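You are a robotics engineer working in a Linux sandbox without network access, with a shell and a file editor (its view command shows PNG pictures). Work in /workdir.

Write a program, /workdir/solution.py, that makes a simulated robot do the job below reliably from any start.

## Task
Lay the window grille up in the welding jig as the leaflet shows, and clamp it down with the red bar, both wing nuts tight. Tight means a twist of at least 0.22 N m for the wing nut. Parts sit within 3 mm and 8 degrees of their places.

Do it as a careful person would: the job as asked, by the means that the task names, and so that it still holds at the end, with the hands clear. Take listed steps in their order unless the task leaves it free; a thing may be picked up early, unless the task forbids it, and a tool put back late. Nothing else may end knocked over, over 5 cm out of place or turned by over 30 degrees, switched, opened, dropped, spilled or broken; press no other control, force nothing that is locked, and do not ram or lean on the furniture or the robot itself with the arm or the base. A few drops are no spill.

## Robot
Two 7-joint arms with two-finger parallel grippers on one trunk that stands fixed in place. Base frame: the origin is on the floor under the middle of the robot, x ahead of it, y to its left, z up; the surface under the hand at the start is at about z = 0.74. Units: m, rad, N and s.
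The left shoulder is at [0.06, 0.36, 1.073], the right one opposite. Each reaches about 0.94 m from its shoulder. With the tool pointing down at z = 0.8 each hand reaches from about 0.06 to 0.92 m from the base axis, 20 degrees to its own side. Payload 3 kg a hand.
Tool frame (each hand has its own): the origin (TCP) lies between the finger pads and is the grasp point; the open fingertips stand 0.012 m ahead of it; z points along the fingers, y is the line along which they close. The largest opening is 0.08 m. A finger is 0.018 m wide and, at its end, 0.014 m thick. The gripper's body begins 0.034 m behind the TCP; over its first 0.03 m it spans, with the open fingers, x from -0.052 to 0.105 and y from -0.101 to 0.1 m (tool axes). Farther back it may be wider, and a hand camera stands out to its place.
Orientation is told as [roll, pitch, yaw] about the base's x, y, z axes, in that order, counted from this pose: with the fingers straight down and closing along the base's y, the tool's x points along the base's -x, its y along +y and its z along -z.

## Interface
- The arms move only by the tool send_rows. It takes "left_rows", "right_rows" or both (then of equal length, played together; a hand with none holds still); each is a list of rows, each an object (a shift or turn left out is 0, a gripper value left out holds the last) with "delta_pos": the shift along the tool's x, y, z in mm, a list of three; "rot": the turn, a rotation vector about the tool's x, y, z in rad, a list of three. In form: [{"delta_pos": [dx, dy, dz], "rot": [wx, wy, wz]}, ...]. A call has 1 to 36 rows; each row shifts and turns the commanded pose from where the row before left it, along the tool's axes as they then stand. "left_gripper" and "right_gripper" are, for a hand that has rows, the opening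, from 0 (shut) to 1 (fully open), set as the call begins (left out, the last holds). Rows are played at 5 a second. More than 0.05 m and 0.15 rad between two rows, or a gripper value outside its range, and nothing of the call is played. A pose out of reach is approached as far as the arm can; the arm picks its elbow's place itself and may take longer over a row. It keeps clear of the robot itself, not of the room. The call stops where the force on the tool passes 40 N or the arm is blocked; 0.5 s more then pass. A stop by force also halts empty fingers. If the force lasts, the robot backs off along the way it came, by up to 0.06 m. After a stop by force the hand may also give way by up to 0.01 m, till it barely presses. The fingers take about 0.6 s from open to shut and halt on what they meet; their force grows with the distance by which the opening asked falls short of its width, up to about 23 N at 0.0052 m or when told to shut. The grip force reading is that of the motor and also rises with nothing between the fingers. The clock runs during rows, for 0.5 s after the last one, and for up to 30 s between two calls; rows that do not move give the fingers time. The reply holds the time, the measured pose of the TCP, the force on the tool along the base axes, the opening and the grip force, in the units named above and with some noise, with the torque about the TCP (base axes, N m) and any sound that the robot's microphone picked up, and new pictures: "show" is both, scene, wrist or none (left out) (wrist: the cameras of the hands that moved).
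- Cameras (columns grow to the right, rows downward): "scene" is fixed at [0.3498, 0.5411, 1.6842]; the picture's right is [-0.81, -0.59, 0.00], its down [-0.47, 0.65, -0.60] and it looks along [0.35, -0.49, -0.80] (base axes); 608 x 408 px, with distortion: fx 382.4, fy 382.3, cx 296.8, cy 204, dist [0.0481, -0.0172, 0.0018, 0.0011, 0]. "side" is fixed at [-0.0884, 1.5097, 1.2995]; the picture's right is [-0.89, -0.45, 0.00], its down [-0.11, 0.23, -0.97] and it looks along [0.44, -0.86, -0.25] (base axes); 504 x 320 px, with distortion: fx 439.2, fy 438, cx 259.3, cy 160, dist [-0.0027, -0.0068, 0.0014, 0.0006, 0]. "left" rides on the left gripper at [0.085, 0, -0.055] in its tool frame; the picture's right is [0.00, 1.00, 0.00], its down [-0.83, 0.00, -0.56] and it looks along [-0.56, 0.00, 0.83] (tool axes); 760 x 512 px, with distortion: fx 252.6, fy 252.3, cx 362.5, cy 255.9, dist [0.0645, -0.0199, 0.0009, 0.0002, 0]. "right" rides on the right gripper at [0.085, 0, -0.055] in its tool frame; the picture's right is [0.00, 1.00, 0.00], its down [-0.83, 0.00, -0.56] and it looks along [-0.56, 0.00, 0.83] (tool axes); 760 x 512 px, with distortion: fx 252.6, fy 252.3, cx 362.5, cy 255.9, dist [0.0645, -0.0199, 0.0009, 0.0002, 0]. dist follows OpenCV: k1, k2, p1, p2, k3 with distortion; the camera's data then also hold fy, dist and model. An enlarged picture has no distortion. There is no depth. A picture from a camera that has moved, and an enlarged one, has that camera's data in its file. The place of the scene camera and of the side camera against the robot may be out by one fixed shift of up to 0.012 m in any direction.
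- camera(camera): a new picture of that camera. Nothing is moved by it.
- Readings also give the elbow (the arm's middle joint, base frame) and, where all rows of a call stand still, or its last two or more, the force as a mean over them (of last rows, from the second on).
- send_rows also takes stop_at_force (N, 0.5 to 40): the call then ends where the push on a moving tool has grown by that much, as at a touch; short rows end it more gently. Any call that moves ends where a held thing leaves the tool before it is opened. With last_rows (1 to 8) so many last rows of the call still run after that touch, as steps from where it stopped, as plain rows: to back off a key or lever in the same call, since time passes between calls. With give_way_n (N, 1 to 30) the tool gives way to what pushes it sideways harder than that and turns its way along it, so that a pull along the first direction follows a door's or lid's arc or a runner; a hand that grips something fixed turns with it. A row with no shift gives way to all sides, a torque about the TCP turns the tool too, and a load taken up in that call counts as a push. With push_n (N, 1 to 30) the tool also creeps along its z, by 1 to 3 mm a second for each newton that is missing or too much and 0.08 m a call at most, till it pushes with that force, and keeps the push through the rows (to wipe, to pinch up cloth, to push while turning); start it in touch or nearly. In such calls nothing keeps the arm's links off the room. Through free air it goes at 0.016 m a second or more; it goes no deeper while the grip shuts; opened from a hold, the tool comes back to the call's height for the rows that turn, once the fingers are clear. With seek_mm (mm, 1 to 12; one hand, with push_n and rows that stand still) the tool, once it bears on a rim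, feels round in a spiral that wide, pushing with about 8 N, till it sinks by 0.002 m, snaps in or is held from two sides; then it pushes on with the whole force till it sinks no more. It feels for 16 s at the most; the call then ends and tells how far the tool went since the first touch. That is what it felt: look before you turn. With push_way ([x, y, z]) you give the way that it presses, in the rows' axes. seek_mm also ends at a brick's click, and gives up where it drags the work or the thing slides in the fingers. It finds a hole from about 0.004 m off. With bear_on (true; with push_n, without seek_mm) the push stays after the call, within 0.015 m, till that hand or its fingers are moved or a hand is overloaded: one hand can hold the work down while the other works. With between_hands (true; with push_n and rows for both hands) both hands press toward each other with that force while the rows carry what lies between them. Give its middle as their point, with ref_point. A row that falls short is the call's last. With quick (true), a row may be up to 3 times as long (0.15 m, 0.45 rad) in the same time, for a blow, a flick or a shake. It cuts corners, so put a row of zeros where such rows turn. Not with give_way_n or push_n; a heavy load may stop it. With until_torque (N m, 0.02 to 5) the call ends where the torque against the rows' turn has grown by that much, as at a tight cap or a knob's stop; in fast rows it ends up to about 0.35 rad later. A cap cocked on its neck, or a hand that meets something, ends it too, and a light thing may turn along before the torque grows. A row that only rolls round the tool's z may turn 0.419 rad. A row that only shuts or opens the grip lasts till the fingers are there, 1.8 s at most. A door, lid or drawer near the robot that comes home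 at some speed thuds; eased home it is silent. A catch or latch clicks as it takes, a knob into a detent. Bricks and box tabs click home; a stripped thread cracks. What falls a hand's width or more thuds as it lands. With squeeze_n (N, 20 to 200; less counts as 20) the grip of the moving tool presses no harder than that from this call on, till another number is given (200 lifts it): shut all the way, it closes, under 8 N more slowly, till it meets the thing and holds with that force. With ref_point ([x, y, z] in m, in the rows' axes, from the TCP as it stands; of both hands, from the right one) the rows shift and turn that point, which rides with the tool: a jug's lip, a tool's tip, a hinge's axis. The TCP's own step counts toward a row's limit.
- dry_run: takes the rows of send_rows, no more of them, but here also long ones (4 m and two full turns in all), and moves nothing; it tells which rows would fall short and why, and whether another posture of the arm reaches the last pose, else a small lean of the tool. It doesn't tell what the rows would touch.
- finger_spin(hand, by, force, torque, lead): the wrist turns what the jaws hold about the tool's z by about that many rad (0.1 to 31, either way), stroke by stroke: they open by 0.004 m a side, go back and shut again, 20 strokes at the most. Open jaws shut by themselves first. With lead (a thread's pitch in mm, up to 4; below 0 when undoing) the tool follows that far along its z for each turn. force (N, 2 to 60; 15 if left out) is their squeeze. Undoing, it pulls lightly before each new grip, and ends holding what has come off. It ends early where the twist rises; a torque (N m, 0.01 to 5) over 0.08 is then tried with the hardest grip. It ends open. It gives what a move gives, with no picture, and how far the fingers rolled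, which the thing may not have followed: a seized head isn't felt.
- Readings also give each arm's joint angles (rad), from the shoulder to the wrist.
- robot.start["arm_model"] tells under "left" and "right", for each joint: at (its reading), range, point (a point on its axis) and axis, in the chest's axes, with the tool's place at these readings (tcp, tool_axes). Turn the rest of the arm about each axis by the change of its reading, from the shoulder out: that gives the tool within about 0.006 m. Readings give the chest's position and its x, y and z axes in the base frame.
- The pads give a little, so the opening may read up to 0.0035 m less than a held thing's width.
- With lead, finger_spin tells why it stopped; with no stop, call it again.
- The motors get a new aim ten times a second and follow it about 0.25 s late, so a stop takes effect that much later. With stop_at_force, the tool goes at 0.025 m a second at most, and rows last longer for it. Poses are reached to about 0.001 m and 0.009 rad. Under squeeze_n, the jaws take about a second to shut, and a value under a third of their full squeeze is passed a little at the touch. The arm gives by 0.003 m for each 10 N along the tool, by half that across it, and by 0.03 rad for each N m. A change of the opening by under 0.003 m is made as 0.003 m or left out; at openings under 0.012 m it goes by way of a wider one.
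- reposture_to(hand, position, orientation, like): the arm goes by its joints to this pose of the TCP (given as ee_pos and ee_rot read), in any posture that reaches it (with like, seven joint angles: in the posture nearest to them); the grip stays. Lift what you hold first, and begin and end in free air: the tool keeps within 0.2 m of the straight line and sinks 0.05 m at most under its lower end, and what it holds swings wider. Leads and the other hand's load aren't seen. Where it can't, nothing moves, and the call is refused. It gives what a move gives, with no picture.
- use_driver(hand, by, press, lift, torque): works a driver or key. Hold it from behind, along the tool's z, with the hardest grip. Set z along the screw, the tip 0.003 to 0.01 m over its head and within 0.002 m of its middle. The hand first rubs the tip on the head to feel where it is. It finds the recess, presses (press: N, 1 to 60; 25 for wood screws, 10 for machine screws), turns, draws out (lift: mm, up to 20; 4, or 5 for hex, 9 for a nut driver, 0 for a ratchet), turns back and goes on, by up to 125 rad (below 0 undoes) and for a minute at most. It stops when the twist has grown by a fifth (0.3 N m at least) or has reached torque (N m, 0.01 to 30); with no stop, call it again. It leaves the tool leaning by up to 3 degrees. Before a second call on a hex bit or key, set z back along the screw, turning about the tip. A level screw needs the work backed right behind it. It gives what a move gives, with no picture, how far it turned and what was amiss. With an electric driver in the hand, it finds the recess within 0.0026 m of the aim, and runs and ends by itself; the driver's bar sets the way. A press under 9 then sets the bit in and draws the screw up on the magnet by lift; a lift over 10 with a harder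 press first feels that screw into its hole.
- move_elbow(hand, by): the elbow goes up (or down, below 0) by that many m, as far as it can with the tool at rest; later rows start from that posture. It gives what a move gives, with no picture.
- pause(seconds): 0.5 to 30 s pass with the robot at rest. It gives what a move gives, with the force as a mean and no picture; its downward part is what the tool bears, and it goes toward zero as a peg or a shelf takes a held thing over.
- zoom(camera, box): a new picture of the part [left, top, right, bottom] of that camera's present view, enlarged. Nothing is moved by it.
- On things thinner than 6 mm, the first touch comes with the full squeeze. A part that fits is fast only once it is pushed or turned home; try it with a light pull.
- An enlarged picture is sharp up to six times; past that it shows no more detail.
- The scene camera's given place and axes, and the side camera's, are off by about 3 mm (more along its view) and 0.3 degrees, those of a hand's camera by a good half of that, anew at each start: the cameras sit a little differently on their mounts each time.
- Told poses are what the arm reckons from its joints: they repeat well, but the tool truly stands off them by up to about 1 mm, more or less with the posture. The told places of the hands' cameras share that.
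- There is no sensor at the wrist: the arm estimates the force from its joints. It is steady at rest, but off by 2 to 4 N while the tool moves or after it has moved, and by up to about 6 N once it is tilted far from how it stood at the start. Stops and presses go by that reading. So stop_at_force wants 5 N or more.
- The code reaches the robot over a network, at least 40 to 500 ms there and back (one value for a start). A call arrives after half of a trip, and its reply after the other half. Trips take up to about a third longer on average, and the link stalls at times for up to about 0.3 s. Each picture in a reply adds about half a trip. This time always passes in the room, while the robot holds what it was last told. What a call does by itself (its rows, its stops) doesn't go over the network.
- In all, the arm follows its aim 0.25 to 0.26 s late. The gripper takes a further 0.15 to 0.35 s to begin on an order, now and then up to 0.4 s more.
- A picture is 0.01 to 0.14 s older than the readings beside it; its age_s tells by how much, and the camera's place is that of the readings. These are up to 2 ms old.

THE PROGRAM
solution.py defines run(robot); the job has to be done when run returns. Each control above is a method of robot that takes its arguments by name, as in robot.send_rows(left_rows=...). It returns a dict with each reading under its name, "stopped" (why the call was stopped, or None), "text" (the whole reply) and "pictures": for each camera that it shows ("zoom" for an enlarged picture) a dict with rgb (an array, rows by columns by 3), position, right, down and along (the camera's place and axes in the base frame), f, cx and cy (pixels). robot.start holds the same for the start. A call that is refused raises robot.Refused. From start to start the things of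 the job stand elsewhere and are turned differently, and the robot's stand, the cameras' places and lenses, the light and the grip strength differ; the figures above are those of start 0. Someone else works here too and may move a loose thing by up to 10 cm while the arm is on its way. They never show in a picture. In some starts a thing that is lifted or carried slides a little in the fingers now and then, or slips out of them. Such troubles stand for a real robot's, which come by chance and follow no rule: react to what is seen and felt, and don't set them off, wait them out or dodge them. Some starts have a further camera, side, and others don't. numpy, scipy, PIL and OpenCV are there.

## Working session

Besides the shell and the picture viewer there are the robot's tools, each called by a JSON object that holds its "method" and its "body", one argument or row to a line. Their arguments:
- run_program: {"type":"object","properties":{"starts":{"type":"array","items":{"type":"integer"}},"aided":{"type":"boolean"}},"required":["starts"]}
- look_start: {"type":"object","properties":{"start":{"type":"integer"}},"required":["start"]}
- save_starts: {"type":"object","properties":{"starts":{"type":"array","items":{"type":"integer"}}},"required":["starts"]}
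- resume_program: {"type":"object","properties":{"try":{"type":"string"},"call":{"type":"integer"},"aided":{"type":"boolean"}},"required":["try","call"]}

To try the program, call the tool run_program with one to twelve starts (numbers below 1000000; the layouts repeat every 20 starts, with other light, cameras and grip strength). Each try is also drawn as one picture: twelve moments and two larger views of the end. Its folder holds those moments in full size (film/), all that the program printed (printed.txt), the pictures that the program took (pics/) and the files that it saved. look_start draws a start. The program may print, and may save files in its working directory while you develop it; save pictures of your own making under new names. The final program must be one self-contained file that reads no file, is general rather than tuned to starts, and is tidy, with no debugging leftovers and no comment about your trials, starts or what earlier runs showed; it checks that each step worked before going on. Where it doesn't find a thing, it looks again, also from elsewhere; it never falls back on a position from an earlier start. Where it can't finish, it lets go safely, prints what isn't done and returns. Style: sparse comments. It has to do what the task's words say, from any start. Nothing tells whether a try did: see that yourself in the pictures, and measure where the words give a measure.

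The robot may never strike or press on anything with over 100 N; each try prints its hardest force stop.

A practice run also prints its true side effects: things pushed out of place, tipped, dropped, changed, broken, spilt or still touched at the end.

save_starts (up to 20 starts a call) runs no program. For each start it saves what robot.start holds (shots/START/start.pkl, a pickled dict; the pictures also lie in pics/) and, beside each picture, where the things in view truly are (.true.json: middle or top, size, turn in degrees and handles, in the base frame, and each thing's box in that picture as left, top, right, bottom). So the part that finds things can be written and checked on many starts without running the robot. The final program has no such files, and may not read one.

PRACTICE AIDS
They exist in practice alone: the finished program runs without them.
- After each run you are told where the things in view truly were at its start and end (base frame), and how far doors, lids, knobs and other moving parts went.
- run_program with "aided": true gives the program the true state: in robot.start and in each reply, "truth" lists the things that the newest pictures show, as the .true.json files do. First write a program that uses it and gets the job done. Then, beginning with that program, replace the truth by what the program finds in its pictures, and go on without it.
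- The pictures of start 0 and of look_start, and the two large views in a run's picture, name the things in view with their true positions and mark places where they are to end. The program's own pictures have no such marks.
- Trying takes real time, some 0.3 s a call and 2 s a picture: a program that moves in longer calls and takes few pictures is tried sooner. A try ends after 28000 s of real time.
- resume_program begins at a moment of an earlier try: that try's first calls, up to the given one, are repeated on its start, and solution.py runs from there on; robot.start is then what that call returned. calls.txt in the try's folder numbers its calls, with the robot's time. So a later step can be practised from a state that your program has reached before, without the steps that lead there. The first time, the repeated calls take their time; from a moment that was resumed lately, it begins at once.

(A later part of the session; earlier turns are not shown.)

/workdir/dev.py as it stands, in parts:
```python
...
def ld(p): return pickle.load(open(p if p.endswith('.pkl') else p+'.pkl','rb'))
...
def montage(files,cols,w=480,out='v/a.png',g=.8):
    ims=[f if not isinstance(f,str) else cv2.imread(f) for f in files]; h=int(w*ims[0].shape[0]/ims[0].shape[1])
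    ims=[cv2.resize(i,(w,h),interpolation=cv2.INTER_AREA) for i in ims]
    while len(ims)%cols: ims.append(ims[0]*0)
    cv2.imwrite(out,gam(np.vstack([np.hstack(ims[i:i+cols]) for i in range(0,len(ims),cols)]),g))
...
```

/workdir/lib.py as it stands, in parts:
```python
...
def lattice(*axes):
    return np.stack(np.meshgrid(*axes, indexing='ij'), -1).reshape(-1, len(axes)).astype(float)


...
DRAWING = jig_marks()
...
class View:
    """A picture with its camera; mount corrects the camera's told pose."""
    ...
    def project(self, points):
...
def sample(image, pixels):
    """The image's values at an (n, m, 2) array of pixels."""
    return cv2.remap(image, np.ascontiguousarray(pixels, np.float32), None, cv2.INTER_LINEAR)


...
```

{"method": "run_program", "body": {
  "starts": [42,43,44,47,48,49,53,56,57,46],
  "aided": true
}}

```text
start 42: the program ran to its end; ended at 17 s after 14 calls; force stops 0; side effects: none; picture: runs/006_start42/film.png
truly, at the start (base frame, m): long rail middle [0.674, 0.431, 0.746], turned -89.0 degrees; long rail middle [0.687, 0.318, 0.756], turned -89.0 degrees; plain bar middle [0.725, 0.229, 0.756], turned -90.0 degrees; plain bar middle [0.725, 0.265, 0.756], turned -90.0 degrees; twisted bar middle [0.725, 0.157, 0.756], turned -90.0 degrees; twisted bar middle [0.725, 0.193, 0.756], turned -90.0 degrees; iron scroll middle [0.823, -0.235, 0.756], turned -90.0 degrees; iron scroll middle [0.889, -0.33, 0.755], turned 29.0 degrees; iron scroll middle [0.811, -0.442, 0.756], turned 15.0 degrees; iron scroll middle [0.709, -0.235, 0.756], turned -90.0 degrees; iron ring middle [0.703, -0.329, 0.756], turned 85.0 degrees; iron ring middle [0.723, -0.407, 0.756], turned -90.0 degrees; brass diamond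 middle [0.529, -0.153, 0.746], turned -16.0 degrees; brass spear tip middle [0.483, -0.353, 0.746], turned -150.0 degrees; brass spear tip middle [0.44, -0.156, 0.746], turned -19.0 degrees; clamp bar middle [0.725, 0.377, 0.754], turned -90.0 degrees
truly, at the end (base frame, m): long rail middle [0.674, 0.431, 0.746], turned -89.0 degrees; long rail middle [0.687, 0.318, 0.756], turned -89.0 degrees; plain bar middle [0.725, 0.229, 0.756], turned -90.0 degrees; plain bar middle [0.725, 0.265, 0.756], turned -90.0 degrees; twisted bar middle [0.725, 0.157, 0.756], turned -90.0 degrees; twisted bar middle [0.725, 0.193, 0.756], turned -90.0 degrees; iron scroll middle [0.823, -0.235, 0.756], turned -90.0 degrees; iron scroll middle [0.889, -0.33, 0.755], turned 29.0 degrees; iron scroll middle [0.811, -0.442, 0.756], turned 15.0 degrees; iron scroll middle [0.709, -0.235, 0.756], turned -90.0 degrees; iron ring middle [0.703, -0.329, 0.756], turned 85.0 degrees; iron ring middle [0.723, -0.407, 0.756], turned -90.0 degrees; brass diamond middle [0.529, -0.153, 0.746], turned -16.0 degrees; brass spear tip middle [0.483, -0.353, 0.746], turned -150.0 degrees; brass spear tip middle [0.44, -0.156, 0.746], turned -19.0 degrees; clamp bar middle [0.725, 0.377, 0.754], turned -90.0 degrees
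True [-0.3 -1.5  3.3] [-1.4 -2.8  0.4] 1.00 | True [ 2.2 -0.9 -0.8] [-1.6  1.1 -1.2] 1.00 |

start 43: the program ran to its end; ended at 16 s after 14 calls; force stops 0; side effects: none; picture: runs/006_start43/film.png
truly, at the start (base frame, m): long rail middle [0.725, 0.301, 0.756], turned -90.0 degrees; long rail middle [0.725, 0.337, 0.756], turned -90.0 degrees; plain bar middle [0.725, 0.229, 0.756], turned -90.0 degrees; plain bar middle [0.81, 0.264, 0.756], turned 89.0 degrees; twisted bar middle [0.76, 0.159, 0.756], turned -96.0 degrees; twisted bar middle [0.725, 0.193, 0.756], turned -90.0 degrees; iron scroll middle [0.823, -0.235, 0.756], turned -90.0 degrees; iron scroll middle [0.823, -0.321, 0.756], turned -90.0 degrees; iron scroll middle [0.894, -0.399, 0.754], turned 79.0 degrees; iron scroll middle [0.709, -0.235, 0.756], turned -90.0 degrees; iron ring middle [0.73, -0.353, 0.756], turned -54.0 degrees; iron ring middle [0.705, -0.467, 0.753], turned 37.0 degrees; brass diamond middle [0.555, -0.154, 0.753], turned -83.0 degrees; brass spear tip middle [0.554, -0.443, 0.752], turned -56.0 degrees; brass spear tip middle [0.656, -0.368, 0.756], turned 161.0 degrees; clamp bar middle [0.725, 0.377, 0.754], turned -90.0 degrees
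truly, at the end (base frame, m): long rail middle [0.725, 0.301, 0.756], turned -90.0 degrees; long rail middle [0.725, 0.337, 0.756], turned -90.0 degrees; plain bar middle [0.725, 0.229, 0.756], turned -90.0 degrees; plain bar middle [0.81, 0.264, 0.756], turned 89.0 degrees; twisted bar middle [0.76, 0.159, 0.756], turned -96.0 degrees; twisted bar middle [0.725, 0.193, 0.756], turned -90.0 degrees; iron scroll middle [0.823, -0.235, 0.756], turned -90.0 degrees; iron scroll middle [0.823, -0.321, 0.756], turned -90.0 degrees; iron scroll middle [0.894, -0.399, 0.754], turned 79.0 degrees; iron scroll middle [0.709, -0.235, 0.756], turned -90.0 degrees; iron ring middle [0.73, -0.353, 0.756], turned -54.0 degrees; iron ring middle [0.705, -0.467, 0.753], turned 37.0 degrees; brass diamond middle [0.555, -0.154, 0.753], turned -83.0 degrees; brass spear tip middle [0.554, -0.443, 0.752], turned -56.0 degrees; brass spear tip middle [0.656, -0.368, 0.756], turned 161.0 degrees; clamp bar middle [0.725, 0.377, 0.754], turned -90.0 degrees
True [ 1.3 -0.5  1.4] [-1.1  0.7 -0.6] 0.99 | True [ 0.2 -0.2  0.4] [-0.6  0.3 -1. ] 1.00 |

start 44: the program ran to its end; ended at 19 s after 14 calls; force stops 0; side effects: none; picture: runs/006_start44/film.png
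truly, at the start (base frame, m): long rail middle [0.675, 0.401, 0.756], turned -90.0 degrees; long rail middle [0.675, 0.437, 0.756], turned -90.0 degrees; plain bar middle [0.735, 0.325, 0.756], turned -90.0 degrees; plain bar middle [0.647, 0.364, 0.756], turned 89.0 degrees; twisted bar middle [0.675, 0.257, 0.756], turned -90.0 degrees; twisted bar middle [0.675, 0.293, 0.756], turned -90.0 degrees; iron scroll middle [0.773, -0.135, 0.756], turned -90.0 degrees; iron scroll middle [0.811, -0.223, 0.756], turned 57.0 degrees; iron scroll middle [0.819, -0.363, 0.754], turned -65.0 degrees; iron scroll middle [0.666, -0.121, 0.756], turned 93.0 degrees; iron ring middle [0.673, -0.221, 0.756], turned -90.0 degrees; iron ring middle [0.664, -0.336, 0.756], turned -51.0 degrees; brass diamond middle [0.461, -0.049, 0.746], turned -118.0 degrees; brass spear tip middle [0.504, -0.224, 0.752], turned 61.0 degrees; brass spear tip middle [0.596, -0.231, 0.756], turned 98.0 degrees; clamp bar middle [0.675, 0.477, 0.754], turned -90.0 degrees
truly, at the end (base frame, m): long rail middle [0.675, 0.401, 0.756], turned -90.0 degrees; long rail middle [0.675, 0.437, 0.756], turned -90.0 degrees; plain bar middle [0.735, 0.325, 0.756], turned -90.0 degrees; plain bar middle [0.647, 0.364, 0.756], turned 89.0 degrees; twisted bar middle [0.675, 0.257, 0.756], turned -90.0 degrees; twisted bar middle [0.675, 0.293, 0.756], turned -90.0 degrees; iron scroll middle [0.773, -0.135, 0.756], turned -90.0 degrees; iron scroll middle [0.811, -0.223, 0.756], turned 57.0 degrees; iron scroll middle [0.819, -0.363, 0.754], turned -65.0 degrees; iron scroll middle [0.666, -0.121, 0.756], turned 93.0 degrees; iron ring middle [0.673, -0.221, 0.756], turned -90.0 degrees; iron ring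 middle [0.664, -0.336, 0.756], turned -51.0 degrees; brass diamond middle [0.461, -0.049, 0.746], turned -118.0 degrees; brass spear tip middle [0.504, -0.224, 0.752], turned 61.0 degrees; brass spear tip middle [0.596, -0.231, 0.756], turned 98.0 degrees; clamp bar middle [0.675, 0.477, 0.754], turned -90.0 degrees
True [-1.4 -0.8  1.2] [0.  0.3 0.6] 1.00 | True [-1.4 -2.5  2.1] [-1.6  0.4 -0.7] 0.99 |

start 47: the program ran to its end; ended at 15 s after 14 calls; force stops 0; side effects: none; picture: runs/006_start47/film.png
truly, at the start (base frame, m): long rail middle [0.725, 0.301, 0.756], turned -90.0 degrees; long rail middle [0.725, 0.337, 0.756], turned -90.0 degrees; plain bar middle [0.725, 0.229, 0.756], turned -90.0 degrees; plain bar middle [0.725, 0.265, 0.756], turned -90.0 degrees; twisted bar middle [0.725, 0.157, 0.756], turned -90.0 degrees; twisted bar middle [0.725, 0.193, 0.756], turned -90.0 degrees; iron scroll middle [0.823, -0.235, 0.756], turned -90.0 degrees; iron scroll middle [0.894, -0.343, 0.754], turned -65.0 degrees; iron scroll middle [0.891, -0.466, 0.753], turned -4.0 degrees; iron scroll middle [0.709, -0.235, 0.756], turned -90.0 degrees; iron ring middle [0.723, -0.321, 0.756], turned -90.0 degrees; iron ring middle [0.723, -0.407, 0.756], turned -90.0 degrees; brass diamond middle [0.609, -0.235, 0.756], turned -90.0 degrees; brass spear tip middle [0.447, -0.254, 0.746], turned 111.0 degrees; brass spear tip middle [0.601, -0.406, 0.756], turned -24.0 degrees; clamp bar middle [0.646, 0.423, 0.744], turned 91.0 degrees
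truly, at the end (base frame, m): long rail middle [0.725, 0.301, 0.756], turned -90.0 degrees; long rail middle [0.725, 0.337, 0.756], turned -90.0 degrees; plain bar middle [0.725, 0.229, 0.756], turned -90.0 degrees; plain bar middle [0.725, 0.265, 0.756], turned -90.0 degrees; twisted bar middle [0.725, 0.157, 0.756], turned -90.0 degrees; twisted bar middle [0.725, 0.193, 0.756], turned -90.0 degrees; iron scroll middle [0.823, -0.235, 0.756], turned -90.0 degrees; iron scroll middle [0.894, -0.343, 0.754], turned -65.0 degrees; iron scroll middle [0.891, -0.466, 0.753], turned -4.0 degrees; iron scroll middle [0.709, -0.235, 0.756], turned -90.0 degrees; iron ring middle [0.723, -0.321, 0.756], turned -90.0 degrees; iron ring middle [0.723, -0.407, 0.756], turned -90.0 degrees; brass diamond middle [0.609, -0.235, 0.756], turned -90.0 degrees; brass spear tip middle [0.447, -0.254, 0.746], turned 111.0 degrees; brass spear tip middle [0.601, -0.406, 0.756], turned -24.0 degrees; clamp bar middle [0.646, 0.423, 0.744], turned 91.0 degrees
True [ 0.8 -0.4  3.7] [0.1 1.8 0.6] 1.00 | True [-2.   0.4  1.8] [-0.9  1.7 -0.8] 1.00 |

start 48: the program ran to its end; ended at 16 s after 14 calls; force stops 0; side effects: none; picture: runs/006_start48/film.png
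truly, at the start (base frame, m): long rail middle [0.675, 0.351, 0.756], turned -90.0 degrees; long rail middle [0.574, 0.387, 0.756], turned 91.0 degrees; plain bar middle [0.675, 0.279, 0.756], turned -90.0 degrees; plain bar middle [0.675, 0.315, 0.756], turned -90.0 degrees; twisted bar middle [0.675, 0.207, 0.756], turned -90.0 degrees; twisted bar middle [0.675, 0.243, 0.756], turned -90.0 degrees; iron scroll middle [0.773, -0.185, 0.756], turned -90.0 degrees; iron scroll middle [0.773, -0.271, 0.756], turned -90.0 degrees; iron scroll middle [0.819, -0.37, 0.756], turned -4.0 degrees; iron scroll middle [0.659, -0.185, 0.756], turned -90.0 degrees; iron ring middle [0.689, -0.305, 0.756], turned 179.0 degrees; iron ring middle [0.678, -0.411, 0.754], turned -146.0 degrees; brass diamond middle [0.448, -0.146, 0.746], turned 83.0 degrees; brass spear tip middle [0.559, -0.197, 0.756], turned 47.0 degrees; brass spear tip middle [0.502, -0.364, 0.746], turned 167.0 degrees; clamp bar middle [0.675, 0.427, 0.754], turned -90.0 degrees
truly, at the end (base frame, m): long rail middle [0.675, 0.351, 0.756], turned -90.0 degrees; long rail middle [0.574, 0.387, 0.756], turned 91.0 degrees; plain bar middle [0.675, 0.279, 0.756], turned -90.0 degrees; plain bar middle [0.675, 0.315, 0.756], turned -90.0 degrees; twisted bar middle [0.675, 0.207, 0.756], turned -90.0 degrees; twisted bar middle [0.675, 0.243, 0.756], turned -90.0 degrees; iron scroll middle [0.773, -0.185, 0.756], turned -90.0 degrees; iron scroll middle [0.773, -0.271, 0.756], turned -90.0 degrees; iron scroll middle [0.819, -0.37, 0.756], turned -4.0 degrees; iron scroll middle [0.659, -0.185, 0.756], turned -90.0 degrees; iron ring middle [0.689, -0.305, 0.756], turned 179.0 degrees; iron ring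 middle [0.678, -0.411, 0.754], turned -146.0 degrees; brass diamond middle [0.448, -0.146, 0.746], turned 83.0 degrees; brass spear tip middle [0.559, -0.197, 0.756], turned 47.0 degrees; brass spear tip middle [0.502, -0.364, 0.746], turned 167.0 degrees; clamp bar middle [0.675, 0.427, 0.754], turned -90.0 degrees
True [ 0.5 -0.3  1.2] [-1.5  0.9  0.6] 1.00 | True [ 0.1  0.3 -2.2] [-1.2  1.5 -0.7] 1.00 |

start 49: the program ran to its end; ended at 17 s after 14 calls; force stops 0; side effects: none; picture: runs/006_start49/film.png
truly, at the start (base frame, m): long rail middle [0.746, 0.294, 0.756], turned 95.0 degrees; long rail middle [0.775, 0.337, 0.756], turned -90.0 degrees; plain bar middle [0.775, 0.229, 0.756], turned -90.0 degrees; plain bar middle [0.8, 0.419, 0.746], turned -90.0 degrees; twisted bar middle [0.775, 0.157, 0.756], turned -90.0 degrees; twisted bar middle [0.775, 0.193, 0.756], turned -90.0 degrees; iron scroll middle [0.873, -0.235, 0.756], turned -90.0 degrees; iron scroll middle [0.912, -0.342, 0.756], turned 128.0 degrees; iron scroll middle [0.907, -0.462, 0.754], turned 4.0 degrees; iron scroll middle [0.759, -0.235, 0.756], turned -90.0 degrees; iron ring middle [0.773, -0.321, 0.756], turned -90.0 degrees; iron ring middle [0.806, -0.444, 0.756], turned 15.0 degrees; brass diamond middle [0.551, -0.151, 0.746], turned -112.0 degrees; brass spear tip middle [0.606, -0.376, 0.751], turned -16.0 degrees; brass spear tip middle [0.569, -0.238, 0.746], turned 114.0 degrees; clamp bar middle [0.775, 0.377, 0.754], turned -90.0 degrees
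truly, at the end (base frame, m): long rail middle [0.746, 0.294, 0.756], turned 95.0 degrees; long rail middle [0.775, 0.337, 0.756], turned -90.0 degrees; plain bar middle [0.775, 0.229, 0.756], turned -90.0 degrees; plain bar middle [0.8, 0.419, 0.746], turned -90.0 degrees; twisted bar middle [0.775, 0.157, 0.756], turned -90.0 degrees; twisted bar middle [0.775, 0.193, 0.756], turned -90.0 degrees; iron scroll middle [0.873, -0.235, 0.756], turned -90.0 degrees; iron scroll middle [0.912, -0.342, 0.756], turned 128.0 degrees; iron scroll middle [0.907, -0.462, 0.754], turned 4.0 degrees; iron scroll middle [0.759, -0.235, 0.756], turned -90.0 degrees; iron ring middle [0.773, -0.321, 0.756], turned -90.0 degrees; iron ring middle [0.806, -0.444, 0.756], turned 15.0 degrees; brass diamond middle [0.551, -0.151, 0.746], turned -112.0 degrees; brass spear tip middle [0.606, -0.376, 0.751], turned -16.0 degrees; brass spear tip middle [0.569, -0.238, 0.746], turned 114.0 degrees; clamp bar middle [0.775, 0.377, 0.754], turned -90.0 degrees
True [-0.2 -0.5  1.2] [-0.7  2.  -0. ] 0.99 | True [-0.2 -0.9  0.7] [-0.4 -0.3 -1.9] 1.00 |

start 53: the program ran to its end; ended at 19 s after 14 calls; force stops 0; side effects: none; picture: runs/006_start53/film.png
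truly, at the start (base frame, m): long rail middle [0.718, 0.425, 0.746], turned 92.0 degrees; long rail middle [0.725, 0.337, 0.756], turned -90.0 degrees; plain bar middle [0.725, 0.229, 0.756], turned -90.0 degrees; plain bar middle [0.789, 0.27, 0.756], turned -92.0 degrees; twisted bar middle [0.725, 0.157, 0.756], turned -90.0 degrees; twisted bar middle [0.725, 0.193, 0.756], turned -90.0 degrees; iron scroll middle [0.823, -0.235, 0.756], turned -90.0 degrees; iron scroll middle [0.823, -0.321, 0.756], turned -90.0 degrees; iron scroll middle [0.888, -0.423, 0.755], turned 126.0 degrees; iron scroll middle [0.709, -0.235, 0.756], turned -90.0 degrees; iron ring middle [0.71, -0.332, 0.756], turned 84.0 degrees; iron ring middle [0.757, -0.461, 0.754], turned 84.0 degrees; brass diamond middle [0.467, -0.148, 0.746], turned -63.0 degrees; brass spear tip middle [0.606, -0.355, 0.756], turned -177.0 degrees; brass spear tip middle [0.551, -0.304, 0.75], turned 41.0 degrees; clamp bar middle [0.725, 0.377, 0.754], turned -90.0 degrees
truly, at the end (base frame, m): long rail middle [0.718, 0.425, 0.746], turned 92.0 degrees; long rail middle [0.725, 0.337, 0.756], turned -90.0 degrees; plain bar middle [0.725, 0.229, 0.756], turned -90.0 degrees; plain bar middle [0.789, 0.27, 0.756], turned -92.0 degrees; twisted bar middle [0.725, 0.157, 0.756], turned -90.0 degrees; twisted bar middle [0.725, 0.193, 0.756], turned -90.0 degrees; iron scroll middle [0.823, -0.235, 0.756], turned -90.0 degrees; iron scroll middle [0.823, -0.321, 0.756], turned -90.0 degrees; iron scroll middle [0.888, -0.423, 0.755], turned 126.0 degrees; iron scroll middle [0.709, -0.235, 0.756], turned -90.0 degrees; iron ring middle [0.71, -0.332, 0.756], turned 84.0 degrees; iron ring middle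 [0.757, -0.461, 0.754], turned 84.0 degrees; brass diamond middle [0.467, -0.148, 0.746], turned -63.0 degrees; brass spear tip middle [0.606, -0.355, 0.756], turned -177.0 degrees; brass spear tip middle [0.551, -0.304, 0.75], turned 41.0 degrees; clamp bar middle [0.725, 0.377, 0.754], turned -90.0 degrees
True [-0.8 -0.5 -0.8] [ 0.1  0.9 -0.1] 1.00 | True [-0.1 -0.1 -0.2] [-0.3 -0.  -0.7] 1.00 |

start 56: the program ran to its end; ended at 17 s after 14 calls; force stops 0; side effects: none; picture: runs/006_start56/film.png
truly, at the start (base frame, m): long rail middle [0.775, 0.351, 0.756], turned -90.0 degrees; long rail middle [0.775, 0.387, 0.756], turned -90.0 degrees; plain bar middle [0.775, 0.279, 0.756], turned -90.0 degrees; plain bar middle [0.867, 0.313, 0.756], turned 93.0 degrees; twisted bar middle [0.775, 0.207, 0.756], turned -90.0 degrees; twisted bar middle [0.775, 0.243, 0.756], turned -90.0 degrees; iron scroll middle [0.873, -0.185, 0.756], turned -90.0 degrees; iron scroll middle [0.925, -0.271, 0.756], turned -96.0 degrees; iron scroll middle [0.895, -0.382, 0.756], turned 134.0 degrees; iron scroll middle [0.759, -0.185, 0.756], turned -90.0 degrees; iron ring middle [0.773, -0.271, 0.756], turned -90.0 degrees; iron ring middle [0.773, -0.357, 0.756], turned -90.0 degrees; brass diamond middle [0.486, -0.257, 0.746], turned -122.0 degrees; brass spear tip middle [0.692, -0.284, 0.756], turned -52.0 degrees; brass spear tip middle [0.608, -0.174, 0.752], turned -22.0 degrees; clamp bar middle [0.775, 0.427, 0.754], turned -90.0 degrees
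truly, at the end (base frame, m): long rail middle [0.775, 0.351, 0.756], turned -90.0 degrees; long rail middle [0.775, 0.387, 0.756], turned -90.0 degrees; plain bar middle [0.775, 0.279, 0.756], turned -90.0 degrees; plain bar middle [0.867, 0.313, 0.756], turned 93.0 degrees; twisted bar middle [0.775, 0.207, 0.756], turned -90.0 degrees; twisted bar middle [0.775, 0.243, 0.756], turned -90.0 degrees; iron scroll middle [0.873, -0.185, 0.756], turned -90.0 degrees; iron scroll middle [0.925, -0.271, 0.756], turned -96.0 degrees; iron scroll middle [0.895, -0.382, 0.756], turned 134.0 degrees; iron scroll middle [0.759, -0.185, 0.756], turned -90.0 degrees; iron ring middle [0.773, -0.271, 0.756], turned -90.0 degrees; iron ring middle [0.773, -0.357, 0.756], turned -90.0 degrees; brass diamond middle [0.486, -0.257, 0.746], turned -122.0 degrees; brass spear tip middle [0.692, -0.284, 0.756], turned -52.0 degrees; brass spear tip middle [0.608, -0.174, 0.752], turned -22.0 degrees; clamp bar middle [0.775, 0.427, 0.754], turned -90.0 degrees
True [ 1.4 -1.3 -1.6] [-0.6 -0.2  0.4] 1.00 | True [ 3.2 -0.3 -0.1] [-2.5 -0.1 -1.4] 0.99 |

start 57: the program ran to its end; ended at 16 s after 14 calls; force stops 0; side effects: none; picture: runs/006_start57/film.png
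truly, at the start (base frame, m): long rail middle [0.675, 0.301, 0.756], turned -90.0 degrees; long rail middle [0.675, 0.337, 0.756], turned -90.0 degrees; plain bar middle [0.675, 0.229, 0.756], turned -90.0 degrees; plain bar middle [0.675, 0.265, 0.756], turned -90.0 degrees; twisted bar middle [0.675, 0.157, 0.756], turned -90.0 degrees; twisted bar middle [0.675, 0.193, 0.756], turned -90.0 degrees; iron scroll middle [0.773, -0.235, 0.756], turned -90.0 degrees; iron scroll middle [0.849, -0.315, 0.753], turned -94.0 degrees; iron scroll middle [0.843, -0.455, 0.752], turned -22.0 degrees; iron scroll middle [0.659, -0.235, 0.756], turned -90.0 degrees; iron ring middle [0.719, -0.313, 0.756], turned -98.0 degrees; iron ring middle [0.673, -0.407, 0.756], turned -90.0 degrees; brass diamond middle [0.365, -0.253, 0.746], turned -58.0 degrees; brass spear tip middle [0.559, -0.346, 0.756], turned 65.0 degrees; brass spear tip middle [0.447, -0.192, 0.746], turned 81.0 degrees; clamp bar middle [0.675, 0.377, 0.754], turned -90.0 degrees
truly, at the end (base frame, m): long rail middle [0.675, 0.301, 0.756], turned -90.0 degrees; long rail middle [0.675, 0.337, 0.756], turned -90.0 degrees; plain bar middle [0.675, 0.229, 0.756], turned -90.0 degrees; plain bar middle [0.675, 0.265, 0.756], turned -90.0 degrees; twisted bar middle [0.675, 0.157, 0.756], turned -90.0 degrees; twisted bar middle [0.675, 0.193, 0.756], turned -90.0 degrees; iron scroll middle [0.773, -0.235, 0.756], turned -90.0 degrees; iron scroll middle [0.849, -0.315, 0.753], turned -94.0 degrees; iron scroll middle [0.843, -0.455, 0.752], turned -22.0 degrees; iron scroll middle [0.659, -0.235, 0.756], turned -90.0 degrees; iron ring middle [0.719, -0.313, 0.756], turned -98.0 degrees; iron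 ring middle [0.673, -0.407, 0.756], turned -90.0 degrees; brass diamond middle [0.365, -0.253, 0.746], turned -58.0 degrees; brass spear tip middle [0.559, -0.346, 0.756], turned 65.0 degrees; brass spear tip middle [0.447, -0.192, 0.746], turned 81.0 degrees; clamp bar middle [0.675, 0.377, 0.754], turned -90.0 degrees
True [ 1.9  1.1 -3.8] [0.3 0.8 0.9] 1.00 | True [-1.5 -0.8  4.8] [ 0.1  0.8 -1. ] 1.00 |

start 46: the program ran to its end; ended at 24 s after 14 calls; force stops 0; side effects: none; picture: runs/006_start46/film.png
truly, at the start (base frame, m): long rail middle [0.775, 0.351, 0.756], turned -90.0 degrees; long rail middle [0.775, 0.387, 0.756], turned -90.0 degrees; plain bar middle [0.775, 0.279, 0.756], turned -90.0 degrees; plain bar middle [0.775, 0.315, 0.756], turned -90.0 degrees; twisted bar middle [0.775, 0.207, 0.756], turned -90.0 degrees; twisted bar middle [0.775, 0.243, 0.756], turned -90.0 degrees; iron scroll middle [0.873, -0.185, 0.756], turned -90.0 degrees; iron scroll middle [0.901, -0.273, 0.756], turned 66.0 degrees; iron scroll middle [0.87, -0.415, 0.754], turned 174.0 degrees; iron scroll middle [0.744, -0.182, 0.756], turned 180.0 degrees; iron ring middle [0.773, -0.271, 0.756], turned -90.0 degrees; iron ring middle [0.74, -0.415, 0.753], turned 167.0 degrees; brass diamond middle [0.547, -0.401, 0.746], turned 30.0 degrees; brass spear tip middle [0.479, -0.284, 0.746], turned -57.0 degrees; brass spear tip middle [0.603, -0.261, 0.751], turned -8.0 degrees; clamp bar middle [0.775, 0.427, 0.754], turned -90.0 degrees
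truly, at the end (base frame, m): long rail middle [0.775, 0.351, 0.756], turned -90.0 degrees; long rail middle [0.775, 0.387, 0.756], turned -90.0 degrees; plain bar middle [0.775, 0.279, 0.756], turned -90.0 degrees; plain bar middle [0.775, 0.315, 0.756], turned -90.0 degrees; twisted bar middle [0.775, 0.207, 0.756], turned -90.0 degrees; twisted bar middle [0.775, 0.243, 0.756], turned -90.0 degrees; iron scroll middle [0.873, -0.185, 0.756], turned -90.0 degrees; iron scroll middle [0.901, -0.273, 0.756], turned 66.0 degrees; iron scroll middle [0.87, -0.415, 0.754], turned 174.0 degrees; iron scroll middle [0.744, -0.182, 0.756], turned 180.0 degrees; iron ring middle [0.773, -0.271, 0.756], turned -90.0 degrees; iron ring middle [0.74, -0.415, 0.753], turned 167.0 degrees; brass diamond middle [0.547, -0.401, 0.746], turned 30.0 degrees; brass spear tip middle [0.479, -0.284, 0.746], turned -57.0 degrees; brass spear tip middle [0.603, -0.261, 0.751], turned -8.0 degrees; clamp bar middle [0.775, 0.427, 0.754], turned -90.0 degrees
True [-0.2 -0.1  4.3] [-0.5  0.4  0.7] 1.00 | True [-0.9 -0.8  4. ] [-0.1 -0.1 -1. ] 0.99 |
```

```bash
cd /workdir
cat > t2.py <<'EOF'
from dev import *
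from lib import *
import glob
np.set_printoptions(precision=2,suppress=True,linewidth=200)
o=[]
for f in sorted(glob.glob('runs/006_*/data.pkl')):
    d=ld(f); o.append(d['r1']['rgb'][:,:,::-1]); s=f[14:16]
    def col(k,P):
        v=View(d[k]); u=v.project(np.array(P)); c=np.median(sample(v.rgb,u.reshape(1,-1,2))[0],0); l=np.log(c+5); return f'{c.mean():3.0f},{(l[0]-l[1])*100:3.0f},{(l[1]-l[2])*100:3.0f}'
    G=d['G']; T=d['T']
    s+=' wood '+col('r2',G+lattice([-.05,0,.05],[-.17,-.26,-.35],[0]))+' table '+col('r1',G+lattice([-.3,-.25,-.2],[-.17,-.26,-.35],[0]))
    for t in T:
        if 'spear' in t['name']: s+=' br '+col('r1',np.array(t['centre'])+[0,0,.006])
    s+=' | wood '+col('l1',G+lattice([-.1,-.12],[.17,.2,.25],[0]))+' iron '+col('l1',np.array(T[0]['centre'])+[0,0,.006])+' tw '+col('l1',np.array(T[5]['centre'])+[.07,0,.006])+' red '+col('l1',np.array(T[15]['centre'])+[.05,0,.004])+' blue '+col('l0',G+lattice([0,.06],[0,.05],[0]))
    print(s)
montage(o[:9],3,500,g=1)
EOF
python3 t2.py
```

```text
42 wood  98, 22, 39 table 140, 21, 26 br  93, 31, 89 br 175, 23, 79 | wood 127, 14, 36 iron  43,  9, 13 tw 105,  0,  9 red  83, 88, 17 blue 100,-34,-10
43 wood 131, 17, 29 table 174, 16, 13 br 108, 29, 86 br 114, 27, 80 | wood 179, 18, 27 iron  73,  5,  4 tw 145,  5,  6 red 116, 87, 14 blue 155,-29,-12
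44 wood 137, 16, 33 table 164, 17, 17 br 114, 26, 87 br 107, 26, 86 | wood 187, 16, 31 iron  74,  2,  3 tw 147,  2,  7 red 121, 79, 16 blue 126,-31,-10
46 wood 104, 16, 29 table 130, 14, 14 br  92, 24, 75 br  82, 26, 79 | wood 145, 13, 28 iron  54,  1, -3 tw 111, -2,  3 red  89, 84, 13 blue 122,-36,-16
47 wood 124, 14, 27 table 152, 13, 12 br 152, 21, 72 br  95, 26, 82 | wood 145, 12, 24 iron  58, -5, -2 tw 116, -3,  3 red  94, 59,  4 blue 138,-38,-16
48 wood 127, 18, 32 table 146, 19, 15 br 120, 27, 83 br  96, 29, 88 | wood 177, 14, 27 iron  73,  1,  1 tw 140,  2,  5 red 118, 78, 11 blue 157,-32,-12
49 wood 150, 19, 32 table 148, 20, 15 br  91, 33, 88 br 171, 19, 62 | wood 215, 13, 27 iron  84, 10,  2 tw 170,  7,  5 red 135, 89, 14 blue 165,-26,-12
53 wood 112, 20, 30 table 126, 20, 16 br  86, 31, 83 br  82, 31, 83 | wood 136, 13, 28 iron  50, -1, -1 tw 110, -1,  4 red  92, 81, 10 blue 114,-35,-15
56 wood 134, 17, 31 table 162, 17, 19 br 106, 31, 88 br 109, 31, 80 | wood 161, 16, 30 iron  59,  6,  3 tw 126,  4,  7 red  96, 89, 15 blue 117,-31,-12
57 wood 121, 17, 31 table 147, 23, 21 br  92, 29, 82 br 192, 15, 65 | wood 142, 17, 32 iron  57,  2,  4 tw 113,  5,  8 red  95, 86, 12 blue 114,-32,-12
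```

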